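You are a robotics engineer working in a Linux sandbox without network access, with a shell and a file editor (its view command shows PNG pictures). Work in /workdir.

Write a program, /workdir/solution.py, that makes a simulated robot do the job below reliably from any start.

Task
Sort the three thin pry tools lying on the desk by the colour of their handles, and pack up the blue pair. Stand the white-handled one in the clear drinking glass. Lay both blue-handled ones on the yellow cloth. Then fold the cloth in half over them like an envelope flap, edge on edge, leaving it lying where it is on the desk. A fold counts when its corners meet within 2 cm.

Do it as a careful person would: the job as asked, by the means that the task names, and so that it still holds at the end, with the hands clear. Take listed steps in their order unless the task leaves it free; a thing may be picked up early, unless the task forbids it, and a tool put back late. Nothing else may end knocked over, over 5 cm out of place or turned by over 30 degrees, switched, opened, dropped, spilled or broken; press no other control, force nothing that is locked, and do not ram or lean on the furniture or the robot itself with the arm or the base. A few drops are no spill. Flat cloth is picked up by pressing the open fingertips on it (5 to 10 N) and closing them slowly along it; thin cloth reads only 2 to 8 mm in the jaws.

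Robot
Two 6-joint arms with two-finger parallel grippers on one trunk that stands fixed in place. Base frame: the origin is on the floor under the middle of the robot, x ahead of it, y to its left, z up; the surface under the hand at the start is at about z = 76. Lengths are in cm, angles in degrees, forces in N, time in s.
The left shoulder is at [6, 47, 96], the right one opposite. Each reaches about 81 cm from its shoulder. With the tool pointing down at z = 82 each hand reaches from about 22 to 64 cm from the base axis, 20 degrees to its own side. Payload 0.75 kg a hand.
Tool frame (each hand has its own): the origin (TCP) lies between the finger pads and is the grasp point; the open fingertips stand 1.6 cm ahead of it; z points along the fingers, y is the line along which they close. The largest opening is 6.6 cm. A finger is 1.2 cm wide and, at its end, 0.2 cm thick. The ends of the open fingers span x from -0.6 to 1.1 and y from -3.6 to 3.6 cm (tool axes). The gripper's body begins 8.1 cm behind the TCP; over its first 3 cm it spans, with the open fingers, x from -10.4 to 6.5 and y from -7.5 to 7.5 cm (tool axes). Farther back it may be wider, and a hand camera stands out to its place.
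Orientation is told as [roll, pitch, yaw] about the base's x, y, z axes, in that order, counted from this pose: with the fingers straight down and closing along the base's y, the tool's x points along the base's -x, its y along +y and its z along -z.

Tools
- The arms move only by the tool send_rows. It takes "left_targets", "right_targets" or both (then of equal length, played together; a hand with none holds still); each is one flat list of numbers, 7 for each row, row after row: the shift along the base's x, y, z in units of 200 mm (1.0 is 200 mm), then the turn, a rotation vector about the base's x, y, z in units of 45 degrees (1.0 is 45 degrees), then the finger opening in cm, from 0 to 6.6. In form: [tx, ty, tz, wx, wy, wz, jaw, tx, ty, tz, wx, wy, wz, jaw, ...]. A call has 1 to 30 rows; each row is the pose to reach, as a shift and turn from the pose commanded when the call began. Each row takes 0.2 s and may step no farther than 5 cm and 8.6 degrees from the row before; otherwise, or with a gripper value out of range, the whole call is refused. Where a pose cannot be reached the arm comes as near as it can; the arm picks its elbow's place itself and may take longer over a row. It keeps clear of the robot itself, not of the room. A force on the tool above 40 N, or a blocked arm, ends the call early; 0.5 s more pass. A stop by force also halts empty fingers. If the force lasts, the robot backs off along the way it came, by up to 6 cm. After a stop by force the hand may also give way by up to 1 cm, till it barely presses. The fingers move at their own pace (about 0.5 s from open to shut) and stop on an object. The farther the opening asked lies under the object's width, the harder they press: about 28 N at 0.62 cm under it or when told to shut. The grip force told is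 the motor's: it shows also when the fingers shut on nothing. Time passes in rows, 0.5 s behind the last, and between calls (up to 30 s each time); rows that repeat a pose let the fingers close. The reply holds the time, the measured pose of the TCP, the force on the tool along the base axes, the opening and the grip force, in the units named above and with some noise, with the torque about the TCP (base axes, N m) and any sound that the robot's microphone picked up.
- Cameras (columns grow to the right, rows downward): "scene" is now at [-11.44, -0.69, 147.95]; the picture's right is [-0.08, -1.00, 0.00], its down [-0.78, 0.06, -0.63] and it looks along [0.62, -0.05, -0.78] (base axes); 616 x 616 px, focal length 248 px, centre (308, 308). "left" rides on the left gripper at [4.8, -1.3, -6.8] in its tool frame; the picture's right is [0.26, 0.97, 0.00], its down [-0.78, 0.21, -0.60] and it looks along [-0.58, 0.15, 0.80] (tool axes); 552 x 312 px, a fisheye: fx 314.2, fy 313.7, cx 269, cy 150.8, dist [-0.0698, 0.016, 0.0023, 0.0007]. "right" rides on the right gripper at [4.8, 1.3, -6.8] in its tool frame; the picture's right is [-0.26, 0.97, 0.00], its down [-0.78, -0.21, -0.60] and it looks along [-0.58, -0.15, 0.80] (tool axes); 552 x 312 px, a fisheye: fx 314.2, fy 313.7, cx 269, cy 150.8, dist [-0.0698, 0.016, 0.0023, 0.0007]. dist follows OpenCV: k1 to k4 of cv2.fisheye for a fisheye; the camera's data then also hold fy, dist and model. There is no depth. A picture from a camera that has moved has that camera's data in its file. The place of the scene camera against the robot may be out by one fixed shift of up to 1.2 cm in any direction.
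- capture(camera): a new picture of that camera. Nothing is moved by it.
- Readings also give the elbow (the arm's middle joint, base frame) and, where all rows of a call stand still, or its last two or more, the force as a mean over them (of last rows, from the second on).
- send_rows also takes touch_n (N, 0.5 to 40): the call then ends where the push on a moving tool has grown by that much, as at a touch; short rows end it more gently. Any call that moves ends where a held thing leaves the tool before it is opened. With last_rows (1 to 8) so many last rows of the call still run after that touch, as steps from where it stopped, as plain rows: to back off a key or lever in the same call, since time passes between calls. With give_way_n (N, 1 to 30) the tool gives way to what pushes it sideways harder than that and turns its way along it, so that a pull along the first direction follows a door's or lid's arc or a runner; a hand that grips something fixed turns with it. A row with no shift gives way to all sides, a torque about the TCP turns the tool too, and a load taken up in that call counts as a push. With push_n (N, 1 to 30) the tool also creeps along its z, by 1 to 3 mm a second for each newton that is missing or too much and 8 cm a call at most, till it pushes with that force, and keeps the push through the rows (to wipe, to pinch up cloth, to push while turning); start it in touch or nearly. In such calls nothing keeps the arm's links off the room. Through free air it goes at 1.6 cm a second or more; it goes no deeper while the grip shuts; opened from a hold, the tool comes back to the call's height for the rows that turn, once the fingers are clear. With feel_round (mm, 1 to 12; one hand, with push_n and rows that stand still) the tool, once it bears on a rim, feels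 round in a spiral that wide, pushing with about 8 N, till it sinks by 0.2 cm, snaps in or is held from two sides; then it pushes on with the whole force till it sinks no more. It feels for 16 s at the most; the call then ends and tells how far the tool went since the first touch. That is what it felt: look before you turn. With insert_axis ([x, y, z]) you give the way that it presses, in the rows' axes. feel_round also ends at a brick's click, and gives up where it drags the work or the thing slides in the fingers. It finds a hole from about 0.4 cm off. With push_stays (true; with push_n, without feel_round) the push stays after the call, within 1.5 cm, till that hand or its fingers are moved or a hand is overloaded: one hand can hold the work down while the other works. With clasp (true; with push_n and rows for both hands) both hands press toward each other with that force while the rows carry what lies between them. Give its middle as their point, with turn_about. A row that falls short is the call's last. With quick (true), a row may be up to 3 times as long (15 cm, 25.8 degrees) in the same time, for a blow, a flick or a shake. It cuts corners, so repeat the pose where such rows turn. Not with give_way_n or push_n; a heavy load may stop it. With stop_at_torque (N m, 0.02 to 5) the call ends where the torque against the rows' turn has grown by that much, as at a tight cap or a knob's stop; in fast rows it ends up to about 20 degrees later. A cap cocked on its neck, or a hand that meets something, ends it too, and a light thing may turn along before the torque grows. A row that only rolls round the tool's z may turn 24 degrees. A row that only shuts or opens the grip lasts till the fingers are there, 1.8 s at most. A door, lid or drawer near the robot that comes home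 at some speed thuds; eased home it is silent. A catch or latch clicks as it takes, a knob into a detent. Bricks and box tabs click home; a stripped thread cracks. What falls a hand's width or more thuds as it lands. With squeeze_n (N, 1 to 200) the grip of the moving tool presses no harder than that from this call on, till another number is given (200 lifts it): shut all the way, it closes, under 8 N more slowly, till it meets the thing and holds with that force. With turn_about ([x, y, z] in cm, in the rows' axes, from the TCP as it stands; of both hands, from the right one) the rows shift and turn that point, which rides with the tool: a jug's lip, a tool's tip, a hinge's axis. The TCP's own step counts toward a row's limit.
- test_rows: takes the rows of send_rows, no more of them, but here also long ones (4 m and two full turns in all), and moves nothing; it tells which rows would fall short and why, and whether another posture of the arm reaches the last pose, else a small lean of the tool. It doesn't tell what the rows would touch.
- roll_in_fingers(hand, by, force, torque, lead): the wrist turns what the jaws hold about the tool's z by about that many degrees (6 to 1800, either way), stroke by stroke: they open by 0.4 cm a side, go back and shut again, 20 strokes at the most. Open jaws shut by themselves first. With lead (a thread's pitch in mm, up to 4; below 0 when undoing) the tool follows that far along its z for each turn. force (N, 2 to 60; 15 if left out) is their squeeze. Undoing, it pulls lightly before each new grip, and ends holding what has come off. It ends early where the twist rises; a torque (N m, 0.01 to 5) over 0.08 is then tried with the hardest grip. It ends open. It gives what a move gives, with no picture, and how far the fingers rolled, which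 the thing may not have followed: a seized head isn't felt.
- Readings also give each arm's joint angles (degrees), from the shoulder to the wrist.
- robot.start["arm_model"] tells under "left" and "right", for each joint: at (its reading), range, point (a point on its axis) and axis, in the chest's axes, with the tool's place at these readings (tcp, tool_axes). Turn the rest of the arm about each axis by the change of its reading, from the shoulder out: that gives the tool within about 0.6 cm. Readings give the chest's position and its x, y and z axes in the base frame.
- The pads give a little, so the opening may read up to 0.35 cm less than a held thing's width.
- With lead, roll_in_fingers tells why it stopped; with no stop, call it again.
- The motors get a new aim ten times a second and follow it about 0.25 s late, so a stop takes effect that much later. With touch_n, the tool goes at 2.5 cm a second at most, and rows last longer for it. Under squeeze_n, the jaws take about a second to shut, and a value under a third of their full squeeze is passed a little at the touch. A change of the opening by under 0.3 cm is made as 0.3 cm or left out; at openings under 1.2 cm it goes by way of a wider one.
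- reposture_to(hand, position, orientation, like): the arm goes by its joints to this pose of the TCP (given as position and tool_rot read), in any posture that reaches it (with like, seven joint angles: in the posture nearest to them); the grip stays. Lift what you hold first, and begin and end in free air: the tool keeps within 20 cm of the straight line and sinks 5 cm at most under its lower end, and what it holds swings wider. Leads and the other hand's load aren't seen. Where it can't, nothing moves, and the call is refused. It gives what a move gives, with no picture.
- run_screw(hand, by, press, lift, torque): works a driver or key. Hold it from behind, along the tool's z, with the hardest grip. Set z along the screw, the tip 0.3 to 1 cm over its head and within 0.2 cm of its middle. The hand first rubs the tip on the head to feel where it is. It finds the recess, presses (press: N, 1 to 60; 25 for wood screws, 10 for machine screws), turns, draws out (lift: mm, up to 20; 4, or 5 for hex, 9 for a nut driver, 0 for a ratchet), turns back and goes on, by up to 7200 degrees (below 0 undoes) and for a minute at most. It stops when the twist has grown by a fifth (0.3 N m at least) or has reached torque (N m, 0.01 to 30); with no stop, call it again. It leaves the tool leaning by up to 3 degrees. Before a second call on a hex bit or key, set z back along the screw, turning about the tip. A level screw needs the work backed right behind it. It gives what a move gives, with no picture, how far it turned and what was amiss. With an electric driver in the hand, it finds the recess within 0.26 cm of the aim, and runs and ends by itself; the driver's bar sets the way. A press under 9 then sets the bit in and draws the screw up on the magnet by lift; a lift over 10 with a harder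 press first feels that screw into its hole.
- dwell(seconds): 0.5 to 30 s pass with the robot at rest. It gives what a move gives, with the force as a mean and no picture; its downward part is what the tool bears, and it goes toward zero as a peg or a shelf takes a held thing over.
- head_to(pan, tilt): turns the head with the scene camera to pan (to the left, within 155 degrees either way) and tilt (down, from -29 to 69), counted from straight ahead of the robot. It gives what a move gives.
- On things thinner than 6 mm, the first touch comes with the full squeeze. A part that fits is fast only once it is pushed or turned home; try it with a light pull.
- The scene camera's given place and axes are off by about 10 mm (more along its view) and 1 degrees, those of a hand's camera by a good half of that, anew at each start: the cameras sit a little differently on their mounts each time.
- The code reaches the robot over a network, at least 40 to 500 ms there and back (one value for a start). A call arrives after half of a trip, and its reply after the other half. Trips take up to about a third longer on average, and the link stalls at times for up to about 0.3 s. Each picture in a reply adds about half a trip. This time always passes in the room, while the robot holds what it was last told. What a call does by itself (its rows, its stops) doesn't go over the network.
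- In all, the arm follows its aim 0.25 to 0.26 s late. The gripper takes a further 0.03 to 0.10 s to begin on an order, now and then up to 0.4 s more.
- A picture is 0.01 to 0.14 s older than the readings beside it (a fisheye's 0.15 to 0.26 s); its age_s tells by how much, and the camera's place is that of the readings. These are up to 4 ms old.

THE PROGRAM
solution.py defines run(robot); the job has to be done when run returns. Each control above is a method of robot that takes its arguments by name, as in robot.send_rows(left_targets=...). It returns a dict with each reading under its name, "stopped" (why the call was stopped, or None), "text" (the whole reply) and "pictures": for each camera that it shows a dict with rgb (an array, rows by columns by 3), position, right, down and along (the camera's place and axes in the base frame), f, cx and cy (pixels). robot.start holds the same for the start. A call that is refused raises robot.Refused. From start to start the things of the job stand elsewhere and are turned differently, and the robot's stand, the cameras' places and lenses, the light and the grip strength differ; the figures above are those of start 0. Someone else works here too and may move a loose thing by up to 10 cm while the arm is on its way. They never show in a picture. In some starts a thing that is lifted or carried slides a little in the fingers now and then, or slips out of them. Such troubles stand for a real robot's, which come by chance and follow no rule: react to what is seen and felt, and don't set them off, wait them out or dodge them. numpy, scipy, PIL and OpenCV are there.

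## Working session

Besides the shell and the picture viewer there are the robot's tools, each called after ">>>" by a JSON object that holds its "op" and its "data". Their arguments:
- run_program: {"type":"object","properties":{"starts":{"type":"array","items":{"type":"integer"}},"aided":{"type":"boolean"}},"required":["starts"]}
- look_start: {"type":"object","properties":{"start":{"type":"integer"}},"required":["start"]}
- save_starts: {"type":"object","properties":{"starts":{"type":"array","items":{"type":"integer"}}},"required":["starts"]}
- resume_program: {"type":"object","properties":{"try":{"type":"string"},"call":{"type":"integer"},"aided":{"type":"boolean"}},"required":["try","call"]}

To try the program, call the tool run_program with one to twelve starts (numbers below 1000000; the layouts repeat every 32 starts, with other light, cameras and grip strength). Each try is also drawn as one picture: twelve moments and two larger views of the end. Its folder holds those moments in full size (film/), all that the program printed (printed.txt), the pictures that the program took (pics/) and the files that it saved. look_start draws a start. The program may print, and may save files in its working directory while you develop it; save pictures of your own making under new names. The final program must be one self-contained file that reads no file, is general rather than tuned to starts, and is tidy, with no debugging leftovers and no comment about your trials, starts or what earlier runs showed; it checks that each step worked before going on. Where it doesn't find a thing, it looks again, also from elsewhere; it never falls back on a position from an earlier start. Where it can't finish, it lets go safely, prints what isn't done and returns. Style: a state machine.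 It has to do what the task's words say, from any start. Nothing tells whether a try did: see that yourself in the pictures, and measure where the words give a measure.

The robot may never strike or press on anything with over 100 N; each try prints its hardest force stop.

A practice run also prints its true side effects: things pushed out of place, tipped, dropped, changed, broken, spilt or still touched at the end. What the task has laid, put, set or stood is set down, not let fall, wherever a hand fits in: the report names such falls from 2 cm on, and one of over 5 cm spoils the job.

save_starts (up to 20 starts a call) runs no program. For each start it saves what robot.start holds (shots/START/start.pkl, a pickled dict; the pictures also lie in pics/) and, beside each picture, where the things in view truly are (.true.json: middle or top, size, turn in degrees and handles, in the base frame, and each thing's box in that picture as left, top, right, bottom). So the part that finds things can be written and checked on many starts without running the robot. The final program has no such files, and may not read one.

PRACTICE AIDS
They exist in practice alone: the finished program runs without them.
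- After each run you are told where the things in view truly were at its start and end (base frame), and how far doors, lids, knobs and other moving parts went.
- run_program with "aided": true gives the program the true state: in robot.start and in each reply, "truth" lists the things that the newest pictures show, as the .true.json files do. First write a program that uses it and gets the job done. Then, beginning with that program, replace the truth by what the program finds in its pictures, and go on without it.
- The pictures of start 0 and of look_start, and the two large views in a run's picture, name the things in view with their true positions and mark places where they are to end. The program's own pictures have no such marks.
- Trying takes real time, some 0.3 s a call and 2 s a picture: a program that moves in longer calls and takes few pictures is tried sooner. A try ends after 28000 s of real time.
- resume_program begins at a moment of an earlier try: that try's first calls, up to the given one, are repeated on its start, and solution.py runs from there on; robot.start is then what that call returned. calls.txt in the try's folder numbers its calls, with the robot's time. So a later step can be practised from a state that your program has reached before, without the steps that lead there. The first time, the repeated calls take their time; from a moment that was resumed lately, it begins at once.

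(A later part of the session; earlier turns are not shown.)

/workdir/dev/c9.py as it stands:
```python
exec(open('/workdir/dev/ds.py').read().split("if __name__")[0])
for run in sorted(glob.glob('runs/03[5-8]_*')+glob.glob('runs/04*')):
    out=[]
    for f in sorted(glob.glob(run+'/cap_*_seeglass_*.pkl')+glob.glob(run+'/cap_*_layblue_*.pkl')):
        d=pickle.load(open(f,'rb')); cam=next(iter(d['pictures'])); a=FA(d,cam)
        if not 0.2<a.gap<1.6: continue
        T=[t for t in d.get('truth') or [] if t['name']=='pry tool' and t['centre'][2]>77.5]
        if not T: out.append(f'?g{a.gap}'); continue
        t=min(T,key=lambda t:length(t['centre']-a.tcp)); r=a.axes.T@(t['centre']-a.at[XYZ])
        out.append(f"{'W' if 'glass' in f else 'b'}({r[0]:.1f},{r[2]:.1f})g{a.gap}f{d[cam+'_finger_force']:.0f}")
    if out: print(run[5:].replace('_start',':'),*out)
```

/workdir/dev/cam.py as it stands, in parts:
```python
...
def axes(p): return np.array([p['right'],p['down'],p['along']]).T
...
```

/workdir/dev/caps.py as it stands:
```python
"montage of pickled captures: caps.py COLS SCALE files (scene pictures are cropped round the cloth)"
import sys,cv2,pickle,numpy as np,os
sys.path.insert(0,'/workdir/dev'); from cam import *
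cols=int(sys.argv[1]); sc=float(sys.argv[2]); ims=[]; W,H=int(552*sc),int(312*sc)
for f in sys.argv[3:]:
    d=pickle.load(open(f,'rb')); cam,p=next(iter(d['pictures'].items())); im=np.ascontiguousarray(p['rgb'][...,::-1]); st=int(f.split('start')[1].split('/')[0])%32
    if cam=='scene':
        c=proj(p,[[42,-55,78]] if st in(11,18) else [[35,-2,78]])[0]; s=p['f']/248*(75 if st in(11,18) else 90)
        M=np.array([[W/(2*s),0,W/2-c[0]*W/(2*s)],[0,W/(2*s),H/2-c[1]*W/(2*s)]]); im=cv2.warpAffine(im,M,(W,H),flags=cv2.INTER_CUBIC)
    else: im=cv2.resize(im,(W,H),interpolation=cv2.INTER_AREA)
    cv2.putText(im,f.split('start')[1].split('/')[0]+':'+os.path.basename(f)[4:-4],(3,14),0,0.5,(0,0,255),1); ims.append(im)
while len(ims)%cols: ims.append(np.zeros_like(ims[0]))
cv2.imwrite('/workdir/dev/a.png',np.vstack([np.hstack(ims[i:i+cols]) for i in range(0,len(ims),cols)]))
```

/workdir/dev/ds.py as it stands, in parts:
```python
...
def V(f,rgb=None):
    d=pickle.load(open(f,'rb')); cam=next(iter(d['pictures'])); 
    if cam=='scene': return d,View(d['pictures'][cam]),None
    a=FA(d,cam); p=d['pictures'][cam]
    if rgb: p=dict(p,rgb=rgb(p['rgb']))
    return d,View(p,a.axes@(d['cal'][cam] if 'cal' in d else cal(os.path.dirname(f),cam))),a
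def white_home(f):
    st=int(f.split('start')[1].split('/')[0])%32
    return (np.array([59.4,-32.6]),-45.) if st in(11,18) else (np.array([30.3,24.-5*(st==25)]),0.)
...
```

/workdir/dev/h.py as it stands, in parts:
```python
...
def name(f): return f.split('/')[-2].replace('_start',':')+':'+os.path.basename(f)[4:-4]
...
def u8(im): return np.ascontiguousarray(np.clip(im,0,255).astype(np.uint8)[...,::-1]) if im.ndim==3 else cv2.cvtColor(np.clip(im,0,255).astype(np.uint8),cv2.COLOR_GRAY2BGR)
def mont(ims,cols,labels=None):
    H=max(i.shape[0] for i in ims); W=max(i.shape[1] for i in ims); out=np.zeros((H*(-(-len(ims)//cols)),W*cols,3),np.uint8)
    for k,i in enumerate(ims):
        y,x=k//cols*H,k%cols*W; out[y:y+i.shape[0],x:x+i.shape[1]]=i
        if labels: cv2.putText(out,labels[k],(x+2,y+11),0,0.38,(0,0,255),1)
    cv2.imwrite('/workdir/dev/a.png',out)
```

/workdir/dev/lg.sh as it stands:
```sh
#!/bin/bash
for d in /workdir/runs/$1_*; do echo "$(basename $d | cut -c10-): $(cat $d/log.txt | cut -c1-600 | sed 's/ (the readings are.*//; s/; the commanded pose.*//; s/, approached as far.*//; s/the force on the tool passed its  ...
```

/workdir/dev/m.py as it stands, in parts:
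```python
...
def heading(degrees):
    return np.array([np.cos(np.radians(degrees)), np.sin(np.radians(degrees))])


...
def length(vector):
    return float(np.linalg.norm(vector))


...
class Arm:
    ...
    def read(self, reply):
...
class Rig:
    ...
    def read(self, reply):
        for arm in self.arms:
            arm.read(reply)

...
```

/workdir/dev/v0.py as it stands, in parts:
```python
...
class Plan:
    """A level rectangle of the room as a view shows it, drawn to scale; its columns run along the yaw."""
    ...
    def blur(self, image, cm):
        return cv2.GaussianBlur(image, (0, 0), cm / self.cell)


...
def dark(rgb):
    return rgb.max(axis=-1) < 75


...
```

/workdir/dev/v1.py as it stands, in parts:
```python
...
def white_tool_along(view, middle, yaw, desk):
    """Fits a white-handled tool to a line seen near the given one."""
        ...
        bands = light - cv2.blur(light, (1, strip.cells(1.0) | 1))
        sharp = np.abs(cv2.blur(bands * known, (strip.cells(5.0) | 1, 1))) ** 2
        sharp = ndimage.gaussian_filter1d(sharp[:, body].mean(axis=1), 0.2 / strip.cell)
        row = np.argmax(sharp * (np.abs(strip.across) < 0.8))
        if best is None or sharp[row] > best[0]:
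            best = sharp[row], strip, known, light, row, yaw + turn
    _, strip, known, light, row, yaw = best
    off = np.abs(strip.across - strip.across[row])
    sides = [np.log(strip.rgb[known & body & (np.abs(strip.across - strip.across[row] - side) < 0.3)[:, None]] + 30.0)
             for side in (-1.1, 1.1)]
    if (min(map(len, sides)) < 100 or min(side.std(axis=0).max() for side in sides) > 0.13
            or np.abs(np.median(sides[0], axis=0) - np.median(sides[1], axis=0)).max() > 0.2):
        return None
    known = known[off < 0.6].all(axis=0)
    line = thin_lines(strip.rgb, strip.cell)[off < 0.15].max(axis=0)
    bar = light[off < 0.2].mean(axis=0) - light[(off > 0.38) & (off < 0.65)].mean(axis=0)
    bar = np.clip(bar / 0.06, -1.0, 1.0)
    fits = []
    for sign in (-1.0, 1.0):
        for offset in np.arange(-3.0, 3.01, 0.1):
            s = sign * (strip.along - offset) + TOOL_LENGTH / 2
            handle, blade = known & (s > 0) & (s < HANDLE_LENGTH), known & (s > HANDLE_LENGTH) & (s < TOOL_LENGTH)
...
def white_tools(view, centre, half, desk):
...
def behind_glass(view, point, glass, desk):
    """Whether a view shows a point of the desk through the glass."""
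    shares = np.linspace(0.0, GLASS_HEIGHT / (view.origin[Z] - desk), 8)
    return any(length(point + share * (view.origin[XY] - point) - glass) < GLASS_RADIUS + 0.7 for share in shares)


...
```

>>> {"op": "run_program", "data": {"starts": [18,50,21,26,27,29,30,31], "aided": true}}

```text
start 18: the program ran to its end; ended at 159 s after 122 calls; force stops 0; side effects: none; picture: runs/042_start18/film.png
truly, at the start (base frame, cm): pry tool middle [59.6, -32.7, 76.4], turned -135.0 degrees; beaker top [64.9, -49.8, 77.2], turned 30.0 degrees; pry tool middle [56.0, -36.2, 76.4], turned -135.0 degrees; microfibre cloth middle [44.5, -61.9, 76.3], its own corners [[44.8, -38.2, 76.3], [21.8, -61.0, 76.4], [44.1, -84.4, 76.5], [67.0, -61.7, 76.7]], 100% lying open; pry tool middle [52.5, -39.8, 76.4], turned -135.0 degrees; right desk area top [44.6, -61.8, 76.0], turned -135.0 degrees; rinsing glass middle [64.9, -49.8, 80.6], turned 30.0 degrees
truly, at the end (base frame, cm): pry tool middle [72.4, -31.3, 76.3], turned -111.0 degrees; beaker top [64.9, -49.8, 77.2], turned 30.0 degrees; pry tool middle [56.0, -36.2, 76.4], turned -135.0 degrees; microfibre cloth middle [44.5, -61.9, 76.3], its own corners [[44.8, -38.2, 76.3], [21.8, -61.0, 76.4], [44.1, -84.4, 76.5], [67.0, -61.7, 76.7]], 100% lying open; pry tool middle [52.5, -39.8, 76.4], turned -135.0 degrees; right desk area top [44.6, -61.8, 76.0], turned -135.0 degrees; rinsing glass middle [64.9, -49.8, 80.6], turned 30.0 degrees
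truly, parts that move: task lamp switch slides from 0 (shut) to 7 (open) mm: 0 at the start, 0 to 0 on the way, 0 at the end; start button slides from 0 (shut) to 3 (open) mm: -0 at the start, -0 to -0 on the way, -0 at the end; select button slides from 0 (shut) to 3 (open) mm: -0 at the start, -0 to -0 on the way, -0 at the end; joystick turns from 0 (shut) to -12 (open) degrees: -0 at the start, -0 to -0 on the way, -0 at the end; b button slides from 0 (shut) to 3 (open) mm: -0 at the start, -0 to -0 on the way, -0 at the end; arcade control panel turns from 0 (shut) to 75 (open) degrees: -0 at the start, -0 to -0 on the way, -0 at the end; y button slides from 0 (shut) to 3 (open) mm: -0 at the start, -0 to -0 on the way, -0 at the end; x button slides from 0 (shut) to 3 (open) mm: -0 at the start, -0 to -0 on the way, -0 at the end

start 50: the program ran to its end; ended at 485 s after 395 calls; force stops 0; side effects: none; picture: runs/042_start50/film.png
truly, at the start (base frame, cm): pry tool middle [59.6, -32.7, 76.4], turned -135.0 degrees; beaker top [64.9, -49.8, 77.2], turned 30.0 degrees; pry tool middle [56.0, -36.2, 76.4], turned -135.0 degrees; microfibre cloth middle [44.5, -61.9, 76.3], its own corners [[44.8, -38.3, 76.3], [21.8, -61.0, 76.4], [44.1, -84.4, 76.5], [67.0, -61.7, 76.7]], 100% lying open; pry tool middle [52.5, -39.8, 76.4], turned -135.0 degrees; right desk area top [44.5, -61.8, 76.0], turned -135.0 degrees; rinsing glass middle [64.9, -49.8, 80.6], turned 30.0 degrees
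truly, at the end (base frame, cm): pry tool middle [65.5, -48.8, 82.6], turned 144.0 degrees; beaker top [64.9, -49.8, 77.2], turned 30.0 degrees; pry tool middle [35.8, -55.4, 76.8], turned -42.0 degrees; microfibre cloth middle [38.5, -55.4, 76.7], its own corners [[44.8, -38.6, 76.3], [22.0, -61.4, 76.4], [22.1, -59.6, 77.3], [45.1, -38.3, 77.5]], 52% lying open; pry tool middle [38.4, -57.6, 76.8], turned 133.0 degrees; right desk area top [44.5, -61.8, 76.0], turned -135.0 degrees; rinsing glass middle [64.9, -49.8, 80.6], turned 30.0 degrees
truly, parts that move: start button slides from 0 (shut) to 3 (open) mm: -0 at the start, -0 to -0 on the way, -0 at the end; joystick turns from 0 (shut) to -12 (open) degrees: -0 at the start, -0 to -0 on the way, -0 at the end; r button slides from 0 (shut) to 3 (open) mm: -0 at the start, -0 to -0 on the way, -0 at the end; arcade control panel turns from 0 (shut) to 75 (open) degrees: -0 at the start, -0 to -0 on the way, -0 at the end; select button slides from 0 (shut) to 3 (open) mm: -0 at the start, -0 to -0 on the way, -0 at the end; b button slides from 0 (shut) to 3 (open) mm: -0 at the start, -0 to -0 on the way, -0 at the end; a button slides from 0 (shut) to 3 (open) mm: -0 at the start, -0 to -0 on the way, -0 at the end; y button slides from 0 (shut) to 3 (open) mm: -0 at the start, -0 to -0 on the way, -0 at the end

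start 21: the program ran to its end; ended at 535 s after 382 calls; force stops 0; side effects: spudger was dropped, not set down; picture: runs/042_start21/film.png
truly, at the start (base frame, cm): pry tool middle [30.3, 24.0, 76.4], turned -90.0 degrees; beaker top [49.1, 15.3, 77.2], turned -165.0 degrees; pry tool middle [30.3, 19.0, 76.4], turned -90.0 degrees; microfibre cloth middle [40.3, -7.3, 76.3], its own corners [[23.8, 9.7, 76.3], [23.5, -22.7, 76.4], [55.8, -23.5, 76.5], [56.0, 8.7, 76.7]], 100% lying open; pry tool middle [30.3, 14.0, 76.4], turned -90.0 degrees; right desk area top [40.2, -7.2, 76.0], turned -90.0 degrees; coin button middle [67.9, 27.0, 87.5], slid to -0.0 (shut 0.0, open 0.3); rinsing glass middle [49.1, 15.3, 80.6], turned -165.0 degrees; task lamp switch middle [54.6, -26.2, 78.8], slid to 0.0 (shut 0.0, open 0.7); nippers handle middle [60.3, 46.7, 76.7], turned to -0.0 degrees (shut 0.0, open 14.0); joystick middle [66.9, 14.8, 89.3], turned to -0.0 degrees (shut 0.0, open -12.0); blue nippers middle [63.2, 45.8, 76.7], turned -129.0 degrees; circuit board middle [65.9, 39.8, 76.9], turned -38.0 degrees; screen link lead middle [78.6, 31.4, 98.8]; video plug middle [69.1, 42.5, 76.8], turned -38.0 degrees; board power plug middle [70.2, 40.9, 76.7], turned -38.0 degrees
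truly, at the end (base frame, cm): pry tool middle [51.5, 4.2, 76.9], turned 28.0 degrees; beaker top [49.1, 15.3, 77.2], turned -165.0 degrees; pry tool middle [33.8, -4.6, 76.8], turned 178.0 degrees; microfibre cloth middle [40.3, -7.3, 76.3], its own corners [[23.8, 9.7, 76.3], [23.5, -22.7, 76.4], [55.8, -23.5, 76.5], [56.0, 8.8, 76.7]], 100% lying open; pry tool middle [30.8, -6.1, 76.8], turned -3.0 degrees; right desk area top [40.2, -7.2, 76.0], turned -90.0 degrees; rinsing glass middle [49.1, 15.3, 80.6], turned -165.0 degrees; joystick middle [66.9, 14.8, 89.3], turned to -0.0 degrees (shut 0.0, open -12.0); nippers handle middle [60.3, 46.7, 76.7], turned to -0.0 degrees (shut 0.0, open 14.0); wall lamp button middle [63.0, -61.2, 98.2], slid to -0.0 (shut 0.0, open 0.3); blue nippers middle [63.2, 45.8, 76.7], turned -129.0 degrees; circuit board middle [65.9, 39.8, 76.9], turned -38.0 degrees
truly, parts that move: coin button slides from 0 (shut) to 3 (open) mm: -0 at the start, -0 to -0 on the way, -0 at the end; task lamp switch slides from 0 (shut) to 7 (open) mm: 0 at the start, 0 to 0 on the way, 0 at the end; nippers handle turns from 0 (shut) to 14 (open) degrees: -0 at the start, -0 to -0 on the way, -0 at the end; joystick turns from 0 (shut) to -12 (open) degrees: -0 at the start, -0 to -0 on the way, -0 at the end; select button slides from 0 (shut) to 3 (open) mm: -0 at the start, -0 to -0 on the way, -0 at the end; b button slides from 0 (shut) to 3 (open) mm: -0 at the start, -0 to -0 on the way, -0 at the end; a button slides from 0 (shut) to 3 (open) mm: -0 at the start, -0 to -0 on the way, -0 at the end; r button slides from 0 (shut) to 3 (open) mm: -0 at the start, -0 to -0 on the way, -0 at the end

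start 26: the program ran to its end; ended at 278 s after 242 calls; force stops 0; side effects: none; picture: runs/042_start26/film.png
truly, at the start (base frame, cm): pry tool middle [30.3, 24.0, 76.4], turned -90.0 degrees; pry tool middle [30.3, 19.0, 76.4], turned -90.0 degrees; microfibre cloth middle [40.3, -7.3, 76.3], its own corners [[23.8, 9.7, 76.3], [23.5, -22.7, 76.4], [55.8, -23.5, 76.5], [56.0, 8.8, 76.7]], 100% lying open; pry tool middle [30.3, 14.0, 76.4], turned -90.0 degrees; right desk area top [40.2, -7.2, 76.0], turned -90.0 degrees; rinsing glass middle [43.9, 16.2, 80.6], turned 167.0 degrees; coin button middle [67.9, 27.0, 87.5], slid to -0.0 (shut 0.0, open 0.3); joystick middle [66.9, 14.8, 89.3], turned to -0.0 degrees (shut 0.0, open -12.0); nippers handle middle [60.3, 46.7, 76.7], turned to -0.0 degrees (shut 0.0, open 14.0); circuit board middle [65.9, 39.8, 76.9], turned -38.0 degrees; blue nippers middle [63.2, 45.8, 76.7], turned -129.0 degrees; start button middle [64.6, 7.4, 81.1], slid to -0.0 (shut 0.0, open 0.3); screen link lead middle [78.6, 31.4, 98.8]; video plug middle [69.1, 42.5, 76.8], turned -38.0 degrees; arcade control panel middle [72.1, 8.9, 85.3], turned to -0.0 degrees (shut 0.0, open 75.0); board power plug middle [70.2, 41.0, 76.7], turned -38.0 degrees
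truly, at the end (base frame, cm): pry tool middle [44.9, 16.8, 82.6], turned -143.0 degrees; beaker top [43.9, 16.2, 77.2], turned 167.0 degrees; pry tool middle [30.0, -6.7, 76.8], turned 178.0 degrees; microfibre cloth middle [40.3, -7.3, 76.3], its own corners [[23.8, 9.7, 76.3], [23.5, -22.7, 76.4], [55.8, -23.5, 76.5], [56.0, 8.8, 76.7]], 100% lying open; pry tool middle [33.0, -5.4, 76.8], turned 178.0 degrees; right desk area top [40.2, -7.2, 76.0], turned -90.0 degrees; rinsing glass middle [43.9, 16.2, 80.6], turned 167.0 degrees; joystick middle [66.9, 14.8, 89.3], turned to -0.0 degrees (shut 0.0, open -12.0); nippers handle middle [60.3, 46.7, 76.7], turned to -0.0 degrees (shut 0.0, open 14.0); blue nippers middle [63.2, 45.8, 76.7], turned -129.0 degrees; circuit board middle [65.9, 39.8, 76.9], turned -38.0 degrees
truly, parts that move: coin button slides from 0 (shut) to 3 (open) mm: -0 at the start, -0 to -0 on the way, -0 at the end; joystick turns from 0 (shut) to -12 (open) degrees: -0 at the start, -0 to -0 on the way, -0 at the end; nippers handle turns from 0 (shut) to 14 (open) degrees: -0 at the start, -0 to -0 on the way, -0 at the end; start button slides from 0 (shut) to 3 (open) mm: -0 at the start, -0 to -0 on the way, -0 at the end; arcade control panel turns from 0 (shut) to 75 (open) degrees: -0 at the start, -0 to -0 on the way, -0 at the end; task lamp switch slides from 0 (shut) to 7 (open) mm: 0 at the start, 0 to 0 on the way, 0 at the end; select button slides from 0 (shut) to 3 (open) mm: -0 at the start, -0 to -0 on the way, -0 at the end; b button slides from 0 (shut) to 3 (open) mm: -0 at the start, -0 to -0 on the way, -0 at the end

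start 27: the program ran to its end; ended at 320 s after 241 calls; force stops 0; side effects: none; picture: runs/042_start27/film.png
truly, at the start (base frame, cm): pry tool middle [30.3, 24.0, 76.4], turned -90.0 degrees; beaker top [45.4, 27.8, 77.2], turned 95.0 degrees; pry tool middle [30.3, 19.0, 76.4], turned -90.0 degrees; microfibre cloth middle [40.3, -7.3, 76.3], its own corners [[23.8, 9.7, 76.3], [23.5, -22.7, 76.4], [55.8, -23.5, 76.5], [56.0, 8.7, 76.7]], 100% lying open; pry tool middle [30.3, 14.0, 76.4], turned -90.0 degrees; right desk area top [40.2, -7.2, 76.0], turned -90.0 degrees; rinsing glass middle [45.4, 27.8, 80.6], turned 95.0 degrees; task lamp switch middle [54.6, -26.2, 78.8], slid to 0.0 (shut 0.0, open 0.7); start button middle [64.6, 7.4, 81.1], slid to -0.0 (shut 0.0, open 0.3); select button middle [67.5, 2.4, 81.1], slid to -0.0 (shut 0.0, open 0.3); joystick middle [66.9, 14.8, 89.3], turned to -0.0 degrees (shut 0.0, open -12.0); b button middle [72.7, 3.9, 85.8], slid to -0.0 (shut 0.0, open 0.3); arcade control panel middle [72.1, 8.9, 85.3], turned to -0.0 degrees (shut 0.0, open 75.0); coin button middle [67.9, 27.0, 87.5], slid to -0.0 (shut 0.0, open 0.3); a button middle [74.9, 0.8, 86.0], slid to -0.0 (shut 0.0, open 0.3); r button middle [76.2, -2.8, 85.6], slid to -0.0 (shut 0.0, open 0.3)
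truly, at the end (base frame, cm): pry tool middle [45.2, 29.0, 82.6], turned 100.0 degrees; beaker top [45.4, 27.8, 77.2], turned 95.0 degrees; pry tool middle [30.1, -6.0, 76.8], turned 175.0 degrees; microfibre cloth middle [40.0, -6.9, 76.3], its own corners [[23.7, 10.2, 76.3], [23.3, -21.9, 76.4], [55.6, -23.3, 76.5], [55.4, 9.1, 76.7]], 100% lying open; pry tool middle [33.0, -4.6, 76.8], turned 175.0 degrees; right desk area top [40.2, -7.2, 76.0], turned -90.0 degrees; rinsing glass middle [45.4, 27.8, 80.6], turned 95.0 degrees; joystick middle [66.9, 14.8, 89.3], turned to -0.0 degrees (shut 0.0, open -12.0); blue nippers middle [63.2, 45.8, 76.7], turned -129.0 degrees; circuit board middle [65.9, 39.8, 76.9], turned -38.0 degrees
truly, parts that move: task lamp switch slides from 0 (shut) to 7 (open) mm: 0 at the start, 0 to 0 on the way, 0 at the end; start button slides from 0 (shut) to 3 (open) mm: -0 at the start, -0 to -0 on the way, -0 at the end; select button slides from 0 (shut) to 3 (open) mm: -0 at the start, -0 to -0 on the way, -0 at the end; joystick turns from 0 (shut) to -12 (open) degrees: -0 at the start, -0 to -0 on the way, -0 at the end; b button slides from 0 (shut) to 3 (open) mm: -0 at the start, -0 to -0 on the way, -0 at the end; arcade control panel turns from 0 (shut) to 75 (open) degrees: -0 at the start, -0 to -0 on the way, -0 at the end; coin button slides from 0 (shut) to 3 (open) mm: -0 at the start, -0 to -0 on the way, -0 at the end; a button slides from 0 (shut) to 3 (open) mm: -0 at the start, -0 to -0 on the way, -0 at the end

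start 29: the program ran to its end; ended at 404 s after 316 calls; force stops 0; side effects: none; picture: runs/042_start29/film.png
truly, at the start (base frame, cm): pry tool middle [30.3, 24.0, 76.4], turned -90.0 degrees; beaker top [44.7, 23.9, 77.2], turned 164.0 degrees; pry tool middle [30.3, 19.0, 76.4], turned -90.0 degrees; microfibre cloth middle [40.3, -7.3, 76.3], its own corners [[23.8, 9.7, 76.3], [23.5, -22.7, 76.4], [55.8, -23.5, 76.5], [56.0, 8.7, 76.7]], 100% lying open; pry tool middle [30.3, 14.0, 76.4], turned -90.0 degrees; right desk area top [40.2, -7.2, 76.0], turned -90.0 degrees; rinsing glass middle [44.7, 23.9, 80.6], turned 164.0 degrees; coin button middle [67.9, 27.0, 87.5], slid to -0.0 (shut 0.0, open 0.3); task lamp switch middle [54.6, -26.2, 78.8], slid to 0.0 (shut 0.0, open 0.7); joystick middle [66.9, 14.8, 89.3], turned to -0.0 degrees (shut 0.0, open -12.0); start button middle [64.6, 7.4, 81.1], slid to -0.0 (shut 0.0, open 0.3); select button middle [67.5, 2.4, 81.1], slid to -0.0 (shut 0.0, open 0.3); nippers handle middle [60.3, 46.7, 76.7], turned to -0.0 degrees (shut 0.0, open 14.0); screen link lead middle [78.6, 31.4, 98.8]; blue nippers middle [63.2, 45.8, 76.7], turned -129.0 degrees; circuit board middle [65.9, 39.8, 76.9], turned -38.0 degrees
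truly, at the end (base frame, cm): pry tool middle [49.5, 41.5, 76.3], turned 170.0 degrees; beaker top [44.7, 24.2, 77.2], turned 164.0 degrees; pry tool middle [29.9, 19.5, 76.3], turned -92.0 degrees; microfibre cloth middle [40.3, -7.3, 76.3], its own corners [[23.8, 9.7, 76.3], [23.5, -22.7, 76.4], [55.8, -23.5, 76.5], [56.0, 8.7, 76.7]], 100% lying open; pry tool middle [30.3, 14.0, 76.4], turned -90.0 degrees; right desk area top [40.2, -7.2, 76.0], turned -90.0 degrees; rinsing glass middle [44.7, 24.2, 80.6], turned 164.0 degrees; joystick middle [66.9, 14.8, 89.3], turned to -0.0 degrees (shut 0.0, open -12.0); nippers handle middle [60.3, 46.7, 76.7], turned to -0.0 degrees (shut 0.0, open 14.0); blue nippers middle [63.2, 45.8, 76.7], turned -129.0 degrees; circuit board middle [65.9, 39.8, 76.9], turned -38.0 degrees
truly, parts that move: coin button slides from 0 (shut) to 3 (open) mm: -0 at the start, -0 to -0 on the way, -0 at the end; task lamp switch slides from 0 (shut) to 7 (open) mm: 0 at the start, 0 to 0 on the way, 0 at the end; joystick turns from 0 (shut) to -12 (open) degrees: -0 at the start, -0 to -0 on the way, -0 at the end; start button slides from 0 (shut) to 3 (open) mm: -0 at the start, -0 to -0 on the way, -0 at the end; select button slides from 0 (shut) to 3 (open) mm: -0 at the start, -0 to -0 on the way, -0 at the end; nippers handle turns from 0 (shut) to 14 (open) degrees: -0 at the start, -0 to -0 on the way, -0 at the end; b button slides from 0 (shut) to 3 (open) mm: -0 at the start, -0 to -0 on the way, -0 at the end; a button slides from 0 (shut) to 3 (open) mm: -0 at the start, -0 to -0 on the way, -0 at the end

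start 30: the program ran to its end; ended at 312 s after 205 calls; force stops 0; side effects: none; picture: runs/042_start30/film.png
truly, at the start (base frame, cm): pry tool middle [30.3, 24.0, 76.4], turned -90.0 degrees; beaker top [46.3, 25.8, 77.2], turned 41.0 degrees; pry tool middle [30.3, 19.0, 76.4], turned -90.0 degrees; microfibre cloth middle [40.3, -7.3, 76.3], its own corners [[23.8, 9.7, 76.3], [23.5, -22.7, 76.4], [55.8, -23.5, 76.5], [56.0, 8.8, 76.7]], 100% lying open; pry tool middle [30.3, 14.0, 76.4], turned -90.0 degrees; right desk area top [40.2, -7.2, 76.0], turned -90.0 degrees; rinsing glass middle [46.3, 25.8, 80.6], turned 41.0 degrees; coin button middle [67.9, 27.0, 87.5], slid to -0.0 (shut 0.0, open 0.3); joystick middle [66.9, 14.8, 89.3], turned to -0.0 degrees (shut 0.0, open -12.0); nippers handle middle [60.3, 46.7, 76.7], turned to -0.0 degrees (shut 0.0, open 14.0); circuit board middle [65.9, 39.8, 76.9], turned -38.0 degrees; blue nippers middle [63.2, 45.8, 76.7], turned -129.0 degrees; screen link lead middle [78.6, 31.4, 98.8]; video plug middle [69.1, 42.5, 76.8], turned -38.0 degrees; board power plug middle [70.2, 41.0, 76.7], turned -38.0 degrees; barrel plug middle [71.9, 36.7, 76.7], turned -139.0 degrees
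truly, at the end (base frame, cm): pry tool middle [49.8, 21.1, 76.4], turned -62.0 degrees; beaker top [46.3, 25.8, 77.2], turned 41.0 degrees; pry tool middle [30.3, 19.0, 76.4], turned -90.0 degrees; microfibre cloth middle [40.3, -7.3, 76.3], its own corners [[23.8, 9.7, 76.3], [23.5, -22.7, 76.4], [55.8, -23.5, 76.5], [56.0, 8.8, 76.7]], 100% lying open; pry tool middle [30.3, 14.0, 76.4], turned -90.0 degrees; right desk area top [40.2, -7.2, 76.0], turned -90.0 degrees; rinsing glass middle [46.3, 25.8, 80.6], turned 41.0 degrees; task lamp switch middle [54.6, -26.2, 78.8], slid to 0.0 (shut 0.0, open 0.7); coin button middle [67.9, 27.0, 87.5], slid to -0.0 (shut 0.0, open 0.3); joystick middle [66.9, 14.8, 89.3], turned to -0.0 degrees (shut 0.0, open -12.0); nippers handle middle [60.3, 46.7, 76.7], turned to -0.0 degrees (shut 0.0, open 14.0); blue nippers middle [63.2, 45.8, 76.7], turned -129.0 degrees; circuit board middle [65.9, 39.8, 76.9], turned -38.0 degrees
truly, parts that move: coin button slides from 0 (shut) to 3 (open) mm: -0 at the start, -0 to -0 on the way, -0 at the end; joystick turns from 0 (shut) to -12 (open) degrees: -0 at the start, -0 to -0 on the way, -0 at the end; nippers handle turns from 0 (shut) to 14 (open) degrees: -0 at the start, -0 to -0 on the way, -0 at the end; start button slides from 0 (shut) to 3 (open) mm: -0 at the start, -0 to -0 on the way, -0 at the end; select button slides from 0 (shut) to 3 (open) mm: -0 at the start, -0 to -0 on the way, -0 at the end; b button slides from 0 (shut) to 3 (open) mm: -0 at the start, -0 to -0 on the way, -0 at the end; a button slides from 0 (shut) to 3 (open) mm: -0 at the start, -0 to -0 on the way, -0 at the end; r button slides from 0 (shut) to 3 (open) mm: -0 at the start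, -0 to -0 on the way, -0 at the end

start 31: the program ran to its end; ended at 253 s after 168 calls; force stops 0; side effects: none; picture: runs/042_start31/film.png
truly, at the start (base frame, cm): pry tool middle [30.3, 24.0, 76.4], turned -90.0 degrees; pry tool middle [30.3, 19.0, 76.4], turned -90.0 degrees; microfibre cloth middle [40.3, -7.3, 76.3], its own corners [[23.8, 9.7, 76.3], [23.5, -22.7, 76.4], [55.8, -23.5, 76.5], [56.0, 8.7, 76.7]], 100% lying open; pry tool middle [30.3, 14.0, 76.4], turned -90.0 degrees; right desk area top [40.2, -7.2, 76.0], turned -90.0 degrees; rinsing glass middle [48.3, 24.7, 80.6], turned 12.0 degrees; coin button middle [67.9, 27.0, 87.5], slid to -0.0 (shut 0.0, open 0.3); joystick middle [66.9, 14.8, 89.3], turned to -0.0 degrees (shut 0.0, open -12.0); nippers handle middle [60.3, 46.7, 76.7], turned to -0.0 degrees (shut 0.0, open 14.0); blue nippers middle [63.2, 45.8, 76.7], turned -129.0 degrees; circuit board middle [65.9, 39.8, 76.9], turned -38.0 degrees; start button middle [64.6, 7.4, 81.1], slid to -0.0 (shut 0.0, open 0.3); screen link lead middle [78.6, 31.4, 98.8]; task lamp switch middle [54.6, -26.2, 78.8], slid to 0.0 (shut 0.0, open 0.7); video plug middle [69.1, 42.5, 76.8], turned -38.0 degrees; board power plug middle [70.2, 40.9, 76.7], turned -38.0 degrees
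truly, at the end (base frame, cm): pry tool middle [37.3, 18.2, 76.3], turned -98.0 degrees; beaker top [48.3, 24.7, 77.2], turned 12.0 degrees; pry tool middle [30.3, 18.4, 76.3], turned -96.0 degrees; microfibre cloth middle [40.3, -7.3, 76.3], its own corners [[23.8, 9.7, 76.3], [23.5, -22.7, 76.4], [55.8, -23.5, 76.5], [56.0, 8.7, 76.7]], 100% lying open; pry tool middle [30.3, 14.0, 76.4], turned -90.0 degrees; right desk area top [40.2, -7.2, 76.0], turned -90.0 degrees; rinsing glass middle [48.3, 24.7, 80.6], turned 12.0 degrees; joystick middle [66.9, 14.8, 89.3], turned to -0.0 degrees (shut 0.0, open -12.0); nippers handle middle [60.3, 46.7, 76.7], turned to -0.0 degrees (shut 0.0, open 14.0); blue nippers middle [63.2, 45.8, 76.7], turned -129.0 degrees; circuit board middle [65.9, 39.8, 76.9], turned -38.0 degrees
truly, parts that move: coin button slides from 0 (shut) to 3 (open) mm: -0 at the start, -0 to -0 on the way, -0 at the end; joystick turns from 0 (shut) to -12 (open) degrees: -0 at the start, -0 to -0 on the way, -0 at the end; nippers handle turns from 0 (shut) to 14 (open) degrees: -0 at the start, -0 to -0 on the way, -0 at the end; start button slides from 0 (shut) to 3 (open) mm: -0 at the start, -0 to -0 on the way, -0 at the end; task lamp switch slides from 0 (shut) to 7 (open) mm: 0 at the start, 0 to 0 on the way, 0 at the end; wall lamp button slides from 0 (shut) to 3 (open) mm: -0 at the start, -0 to -0 on the way, -0 at the end; select button slides from 0 (shut) to 3 (open) mm: -0 at the start, -0 to -0 on the way, -0 at the end; b button slides from 0 (shut) to 3 (open) mm: -0 at the start, -0 to -0 on the way, -0 at the end
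```

```bash
cd /workdir; sed -i 's/cut -c1-600/uniq -c | sed "s#^ *1 ##" | cut -c1-600/' dev/lg.sh; bash dev/lg.sh 042 | sed 's/ lag -\?[0-9.]*//g; s/fmax.*//; s/ e-\?0\.[0-9]*//g; s/STOP=check_cloth//; s/Not done: stand.*/NOT DONE/'
```

```text
18: 0 PRE=('white', 'home', 7, 8, 20) al 1.0 0.8 PRE pick_white: the tool is out of reach 5 pick_white: the tool is out of reach NOT DONE
29: 0 PRE=('white', 'glass', -8.5, -5.2, 0)  al 1.4 2.6 PRE lean18 stand_white: something is under the hand check_white: the white tool is not to be seen in the glass lean-18 pick_white: the white tool is not where it was 5 pick_white: the white tool is not where it was NOT DONE
26: 1 PRE=('blue', 'glass', -7, 5.2, 10)  al 0.8 1.3 PRE lean18 Not done: fold the cloth 
50: 1 PRE=('blue', 'home', 7, 9, 15) peak1=17.5 al 1.1 1.2 PRE pick_blue: the blue tool is not where it was lean12 lean24 z 76.7 76.4 g0.45/-2/0.7 held [25.4 -16.8 0.2] [3. -0.3 1.8] LAID [25.4 -16.8 0.2] [1.4 -4.5 1.6] 30.4 5.0 drag [0.8 0.2] [-0.5 0.2] z 77.4 78.0 g0.5/43/0.0 held [1.2 -1.3 3.] [-1.2 1.2 0.9] LAID [-0. 0.4 1.2] [-1.2 1.3 0.9] 1.3 2.0 drag [-0.1 0.3] [-0.7 0.4] Done. 
31: 2 SLIP=('raise_white', 5)  al 0.8 3.3 z 10 raise_white: SIM SLIP lean-12 pick_white: the white tool is not where it was 2 pick_white: the white tool is not where it was lean-18 pick_white: the white tool is not where it was pick_white: the tool is not in the fingers pick_white: the white tool is not where it was NOT DONE
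30: 3 SLIP=('stand_white', 4)  al 2.1 2.9 pick_white: the white tool is not where it was z 19 stand_white: SIM SLIP 5 pick_white: no white tool is to be seen NOT DONE
21: 4 SLIP=('stand_white', 18)  al 0.4 2.6 z 24 stand_white: SIM SLIP 4 check_white: the white tool is not to be seen in the glass pick_blue: the blue tool is not where it was Not done: fold the cloth 
27: 5 SLIP=('lay_blue', 8)  al 1.2 1.8 z 4 lay_blue: SIM SLIP Not done: fold the cloth 
```

```bash
cd /workdir; for s in 29 31; do ls runs/042_start$s | grep cap_ | sed 's/cap_//; s/.pkl//; s/_left//' | head -34 | tr '\n' ' '; echo; done; python3 dev/caps.py 3 0.7 runs/042_start29/cap_{12,13,14,15,19,20}_* runs/042_start31/cap_{10,11,12}_*
```

```text
00_seecloth_scene 01_seecloth_scene 02_checkcamera_right 03_checkcamera 04_seecorner 05_viewsround 06_seeglass 07_viewsround 08_findtool 09_pick 10_pick 11_viewsround 12_findtool 13_pick 14_pick 15_seeglass 16_seeglass 17_seeglass 18_seeglass 19_seeglass 20_viewsround 21_viewsround 22_findtool 23_viewsround 24_viewsround 25_viewsround 26_viewsround 27_findtool 28_pick 29_viewsround 30_findtool 31_viewsround 32_viewsround 33_findtool 
00_seecloth_scene 01_seecloth_scene 02_checkcamera_right 03_checkcamera 04_seecorner 05_viewsround 06_seeglass 07_viewsround 08_findtool 09_pick 10_pick 11_viewsround 12_findtool 13_pick 14_viewsround 15_findtool 16_pick 17_viewsround 18_findtool 19_pick 20_pick 21_viewsround 22_findtool 23_pick 24_viewsround 25_findtool 26_pick 27_pick 28_viewsround 29_findtool 30_pick 
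```

View /workdir/dev/a.png

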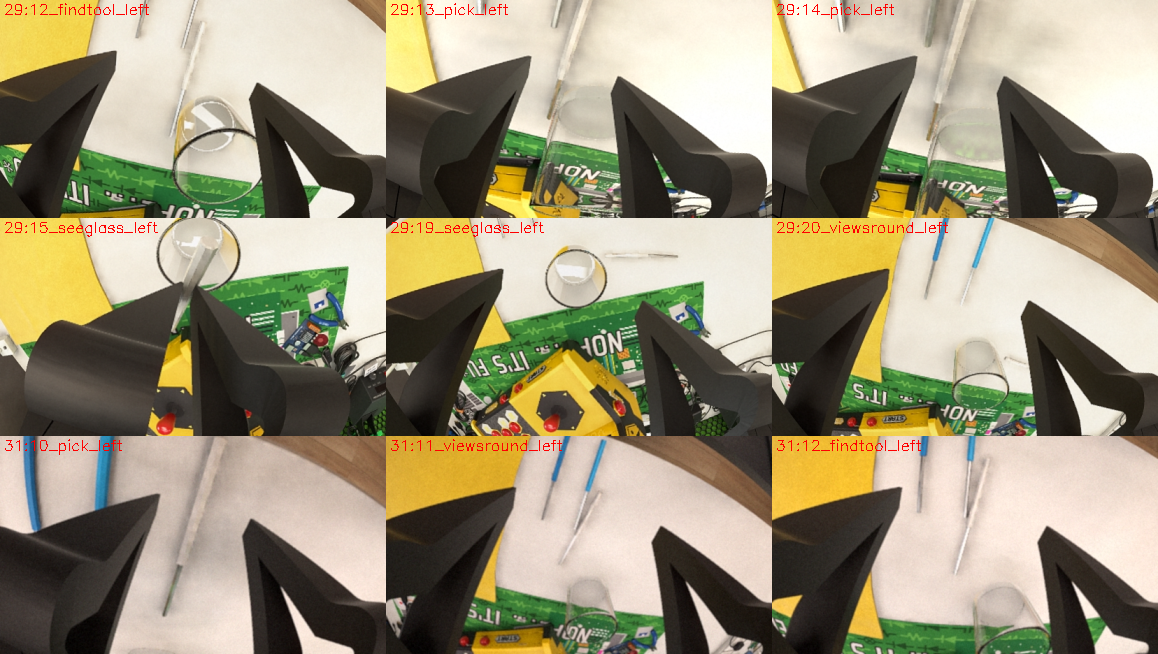

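```bash
cd /workdir; cat > dev/c11.py <<'E'
exec(open('/workdir/dev/ds.py').read().split("if __name__")[0])
for f in sys.argv[1:]:
    d,v,a=V(f)
    T=[t for t in d.get('truth') or [] if t['name']=='pry tool']
    W=white_tools(v,a.at[:2]+4*heading(a.at[3]),14.,76.)
    t=min(T,key=lambda t:length(t['centre']-a.at[:3]-[*(4*heading(a.at[3])),0])) if T else None
    print(name(f)[4:-5],'tip',a.at[:6].round(1).tolist(),'true',t and (t['centre'],[v for k,v in t.items() if 'turn' in k or 'yaw' in k]),'seen',[(t.middle.round(1).tolist(),round(t.yaw),round(float(t.score),2)) for t in W[:2]])
E
python3 dev/c11.py runs/042_start29/cap_1[1-5]_* runs/042_start31/cap_1[1-9]_* runs/042_start31/cap_20_* | sed 's/np.float64//g'
```

```text
29:11_viewsround tip [28.0, 16.8, 95.8, -1.6, -7.6, 1.6] true ([30.3, 14.0, 76.4], [-90.0]) seen [([41.4, 20.7], -2, 0.79), ([41.5, 20.6], -2, 0.75)]
29:12_findtool tip [37.3, 19.2, 89.2, -1.9, -16.3, 0.6] true ([40.5, 20.1, 76.3], [89.0]) seen [([41.2, 20.8], -3, 0.69), ([41.2, 20.8], 178, 0.59)]
29:13_pick tip [37.4, 20.9, 80.3, -3.2, 18.8, -1.3] true ([40.5, 20.1, 76.3], [89.0]) seen [([41.8, 20.7], -4, 0.7)]
29:14_pick tip [37.8, 21.1, 77.9, -3.9, 18.0, -0.7] true ([40.5, 20.1, 76.3], [89.0]) seen [([42.0, 20.5], -3, 0.7), ([42.5, 20.5], -2, 0.58)]
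29:15_seeglass tip [43.1, 24.0, 95.9, -30.0, -1.6, 0.5] true ([45.3, 22.1, 94.1], [20.0]) seen []
31:11_viewsround tip [27.4, 15.9, 96.5, 0.4, -7.3, 0.8] true ([30.3, 14.0, 76.4], [-90.0]) seen [([37.8, 19.3], 169, 0.8), ([37.9, 19.3], 169, 0.79)]
31:12_findtool tip [34.0, 18.1, 89.6, -10.7, -16.2, 2.5] true ([37.4, 19.5, 76.3], [-99.0]) seen [([37.9, 19.4], 170, 0.77), ([38.0, 19.5], -11, 0.68)]
31:13_pick tip [41.7, 18.7, 80.1, 170.2, 10.9, -0.3] true ([37.4, 19.5, 76.3], [-99.0]) seen [([37.3, 19.4], -1, 0.55), ([37.3, 19.4], -1, 0.55)]
31:14_viewsround tip [33.7, 16.7, 96.3, 0.4, -7.8, 0.5] true ([37.4, 19.5, 76.3], [-99.0]) seen [([37.9, 19.5], 170, 0.95), ([38.0, 19.7], -11, 0.68)]
31:15_findtool tip [34.1, 18.6, 89.7, -10.6, -16.4, 2.2] true ([37.4, 19.5, 76.3], [-99.0]) seen [([37.8, 19.4], 170, 0.76), ([37.9, 19.4], -11, 0.69)]
31:16_pick tip [41.8, 18.8, 80.1, 170.3, -0.9, 1.5] true ([37.4, 19.5, 76.3], [-99.0]) seen [([37.4, 19.9], -10, 0.77), ([35.7, 20.2], -11, 0.53)]
31:17_viewsround tip [33.9, 16.5, 96.4, 0.1, -7.3, 0.2] true ([37.4, 19.5, 76.3], [-99.0]) seen [([38.0, 19.5], 170, 0.88), ([37.4, 19.3], -1, 0.73)]
31:18_findtool tip [34.1, 18.7, 89.6, -10.7, -16.2, 2.0] true ([37.4, 19.5, 76.3], [-99.0]) seen [([37.9, 19.4], 170, 0.7), ([38.0, 19.4], -11, 0.69)]
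31:19_pick tip [34.0, 20.2, 80.2, -11.0, 0.4, -1.2] true ([37.4, 19.5, 76.3], [-99.0]) seen [([38.4, 19.3], -11, 1.06), ([38.2, 18.8], -2, 0.77)]
31:20_pick tip [34.2, 20.1, 78.0, -10.9, -0.1, -0.7] true ([37.4, 19.5, 76.3], [-99.0]) seen [([38.7, 19.1], -10, 0.77), ([38.2, 18.8], -2, 0.74)]
```

```bash
cd /workdir; cat > dev/c13.py <<'E'
exec(open('/workdir/dev/ds.py').read().split("if __name__")[0])
ims=[];L=[]
for run,m,yaw,rng in (('042_start21',(51.5,4.2),118,range(12,23)),('042_start30',(49.8,21.1),28,range(14,25))):
  for k in rng:
    f=glob.glob(f'runs/{run}/cap_{k:02d}_*')[0]; d,v,a=V(f); m=np.array(m)
    s=Plan(v,m,(6.5,0.5),76.35,0.2,yaw); vis=(s.seen&~dark(s.blur(s.rgb,0.3))).mean()
    if vis>0.7:
        W=white_tools(v,m,16.,76.); t=white_tool_along(v,m,yaw,76.)
        print(name(f)[4:-5],round(vis,2),[(t.middle.round(1).tolist(),round(t.yaw),round(float(t.score),2)) for t in W[:2]],t and round(float(t.score),2))
        ims.append(u8(Plan(v,m,(10,7),76.35,0.07,yaw).rgb)); L.append(name(f)[4:-5])
mont(ims[:12],4,L)
E
python3 dev/c13.py; sed -i "s/for run in sorted(.*/for run in sorted(glob.glob('runs\/'+sys.argv[1]+'*')):/" dev/c9.py; python3 dev/c9.py 042
```

```text
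21:15_viewsround 1.0 [([53.8, 5.8], -58, 0.48)] None
21:18_viewsround 1.0 [] None
21:20_viewsround 1.0 [([65.1, 12.7], -178, 0.63)] None
21:21_viewsround 1.0 [] None
21:22_seeglass 0.97 [] None
30:14_viewsround 1.0 [] None
30:15_viewsround 1.0 [] None
30:16_viewsround 1.0 [] None
30:17_viewsround 1.0 [] None
30:18_viewsround 1.0 [] None
30:19_viewsround 1.0 [] None
30:22_viewsround 1.0 [] None
30:23_viewsround 1.0 [] None
30:24_viewsround 1.0 [] None
042:21 W(-3.6,-0.3)g0.55f28 b(-2.4,-0.5)g0.55f28 b(-2.4,-0.6)g0.55f28
042:26 W(-3.2,-0.4)g0.55f32 b(-2.5,-0.2)g0.55f33 b(-2.3,0.8)g0.55f32
042:27 W(-4.1,-0.2)g0.55f32 b(-2.5,-0.3)g0.55f33 b(-2.0,-0.5)g0.6f10
042:29 W(-2.9,1.8)g0.54f33 W(-1.3,3.5)g0.54f33
042:50 W(-3.2,-0.2)g0.58f33 b(-1.6,0.3)g0.54f33 b(-1.2,0.8)g0.54f33
```

View /workdir/dev/a.png

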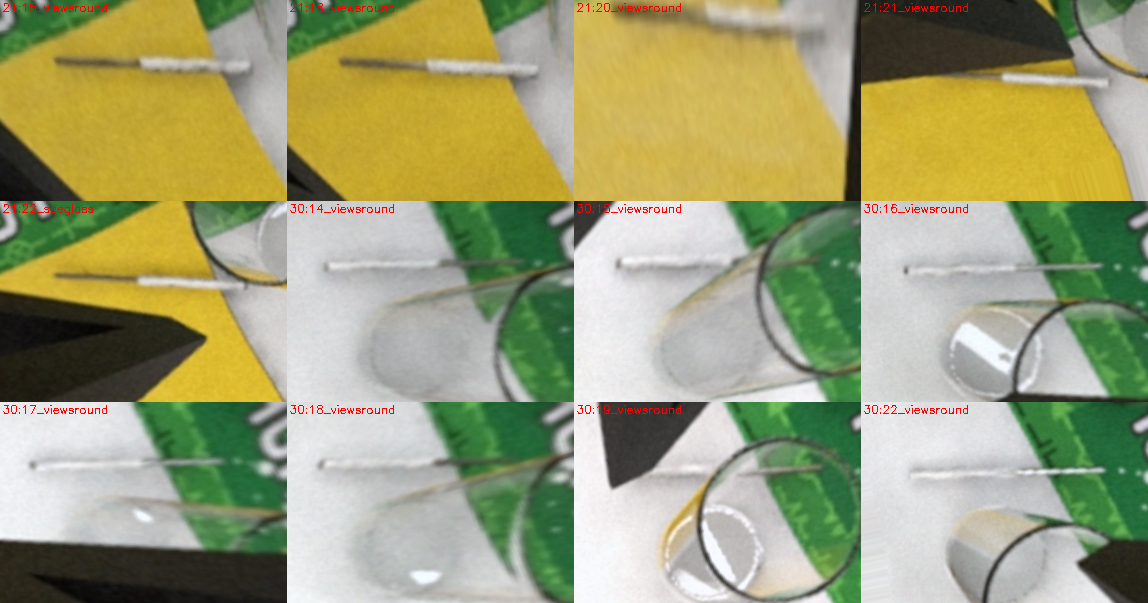

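```bash
cd /workdir; cat > dev/c14.py <<'E'
exec(open('/workdir/dev/ds.py').read().split("if __name__")[0])
from multiprocessing import Pool
cv2.setNumThreads(1)
def one(f):
    d,v,a=V(f)
    if a.gap<3 or 'truth' not in d: return None
    T=[t for t in d['truth'] if t['name']=='pry tool']
    c=v.origin[:2]+(v.origin[2]-76.)*(-(a.axes@[-np.sin(.45),0,np.cos(.45)])[:2]/(a.axes@[-np.sin(.45),0,np.cos(.45)])[2])
    W=white_tools(v,c,22. if 'views' in f else 14.,76.)
    G=[t['centre'][:2] if 'centre' in t else t['top'][:2] for t in d['truth'] if t['name'] in('beaker','rinsing glass')]
    home,_=white_home(f)
    W=[t for t in W if not(G and behind_glass(v,t.middle,np.array(G[0]),76.)) and length(t.middle-home)<40]
    return name(f),[(round(float(t.score),2),round(min([length(t.middle-q['centre'][:2]) for q in T]+[99]),1),t.middle.round(0).tolist()) for t in W]
F=sorted(glob.glob('runs/03[356]_*/cap_*_viewsround_*.pkl')+glob.glob('runs/03[356]_*/cap_*_findtool_*.pkl'))[::3]
F+=sorted(glob.glob('runs/040_start114/cap_*_viewsround_*.pkl'))[:12]+[f for s in (21,29,30,31) for f in sorted(glob.glob(f'runs/042_start{s}/cap_*_viewsround_*.pkl'))[:16]]
with Pool(2) as p: R=[r for r in p.map(one,F) if r]
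print(len(R),'hits',sum(any(s>0.45 and e<3.5 for s,e,_ in W) for _,W in R),'hits>.6',sum(any(s>0.6 and e<3.5 for s,e,_ in W) for _,W in R))
print('false',[(n[:10],s,m) for n,W in R for s,e,m in W if s>0.45 and e>=3.5])
print('drops',[(n[4:9],max([s for s,e,_ in W if e<3.5]+[0])) for n,W in R if n[:6] in('042:21','042:30')])
E
time python3 dev/c14.py; cp dev/v1.py dev/v1_042.py.bak; python3 - <<'E'
p='dev/v1.py'; s=open(p).read()
a=s[s.index("    sides = [np.log(strip.rgb[known & body"):s.index("    known = known[off < 0.6].all(axis=0)")]
b='''    sides = [np.abs(strip.across - strip.across[row] - side) < 0.3 for side in (-1.1, 1.1)]
    beside = body & known[sides[0] | sides[1]].all(axis=0)
    left, right = (np.log(strip.rgb[side].mean(axis=0) + 30.0) for side in sides)
    if beside.sum() * strip.cell < 3.0 or np.percentile(np.abs(left - right).max(axis=1)[beside], 65) > 0.15:
        return None
'''
open(p,'w').write(s.replace(a,b))
E
time python3 dev/c14.py
```

```text
151 hits 48 hits>.6 46
false [('036:4:11_f', 0.64, [30.0, 28.0]), ('042:29:31_', 0.47, [52.0, 35.0])]
drops [('21:05', 0.88), ('21:07', 0.94), ('21:12', 0), ('21:13', 0), ('21:14', 0), ('21:15', 0), ('21:16', 0), ('21:17', 0), ('21:18', 0), ('21:19', 0), ('21:20', 0), ('21:21', 0), ('21:25', 0), ('21:26', 0), ('21:27', 0), ('21:28', 0), ('30:05', 0.72), ('30:07', 0.71), ('30:10', 0.67), ('30:14', 0), ('30:15', 0), ('30:16', 0), ('30:17', 0), ('30:18', 0), ('30:19', 0), ('30:20', 0), ('30:21', 0), ('30:22', 0), ('30:23', 0), ('30:24', 0), ('30:25', 0), ('30:26', 0)]
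151 hits 50 hits>.6 47
false [('036:4:11_f', 0.64, [30.0, 28.0]), ('042:29:21_', 0.53, [47.0, 40.0]), ('042:30:24_', 0.52, [48.0, 17.0])]
drops [('21:05', 0.88), ('21:07', 0.94), ('21:12', 0), ('21:13', 0), ('21:14', 0), ('21:15', 0.6), ('21:16', 0), ('21:17', 0), ('21:18', 0), ('21:19', 0), ('21:20', 0), ('21:21', 0), ('21:25', 0), ('21:26', 0), ('21:27', 0), ('21:28', 0.61), ('30:05', 0.72), ('30:07', 0.71), ('30:10', 0.7), ('30:14', 0.39), ('30:15', 0), ('30:16', 0.28), ('30:17', 0.27), ('30:18', 0), ('30:19', 0), ('30:20', 0), ('30:21', 0), ('30:22', 0.29), ('30:23', 0), ('30:24', 0), ('30:25', 0.2), ('30:26', 0)]
real	1m50.807s
user	3m8.064s
sys	0m22.095s

real	1m54.572s
user	3m17.239s
sys	0m16.583s
```

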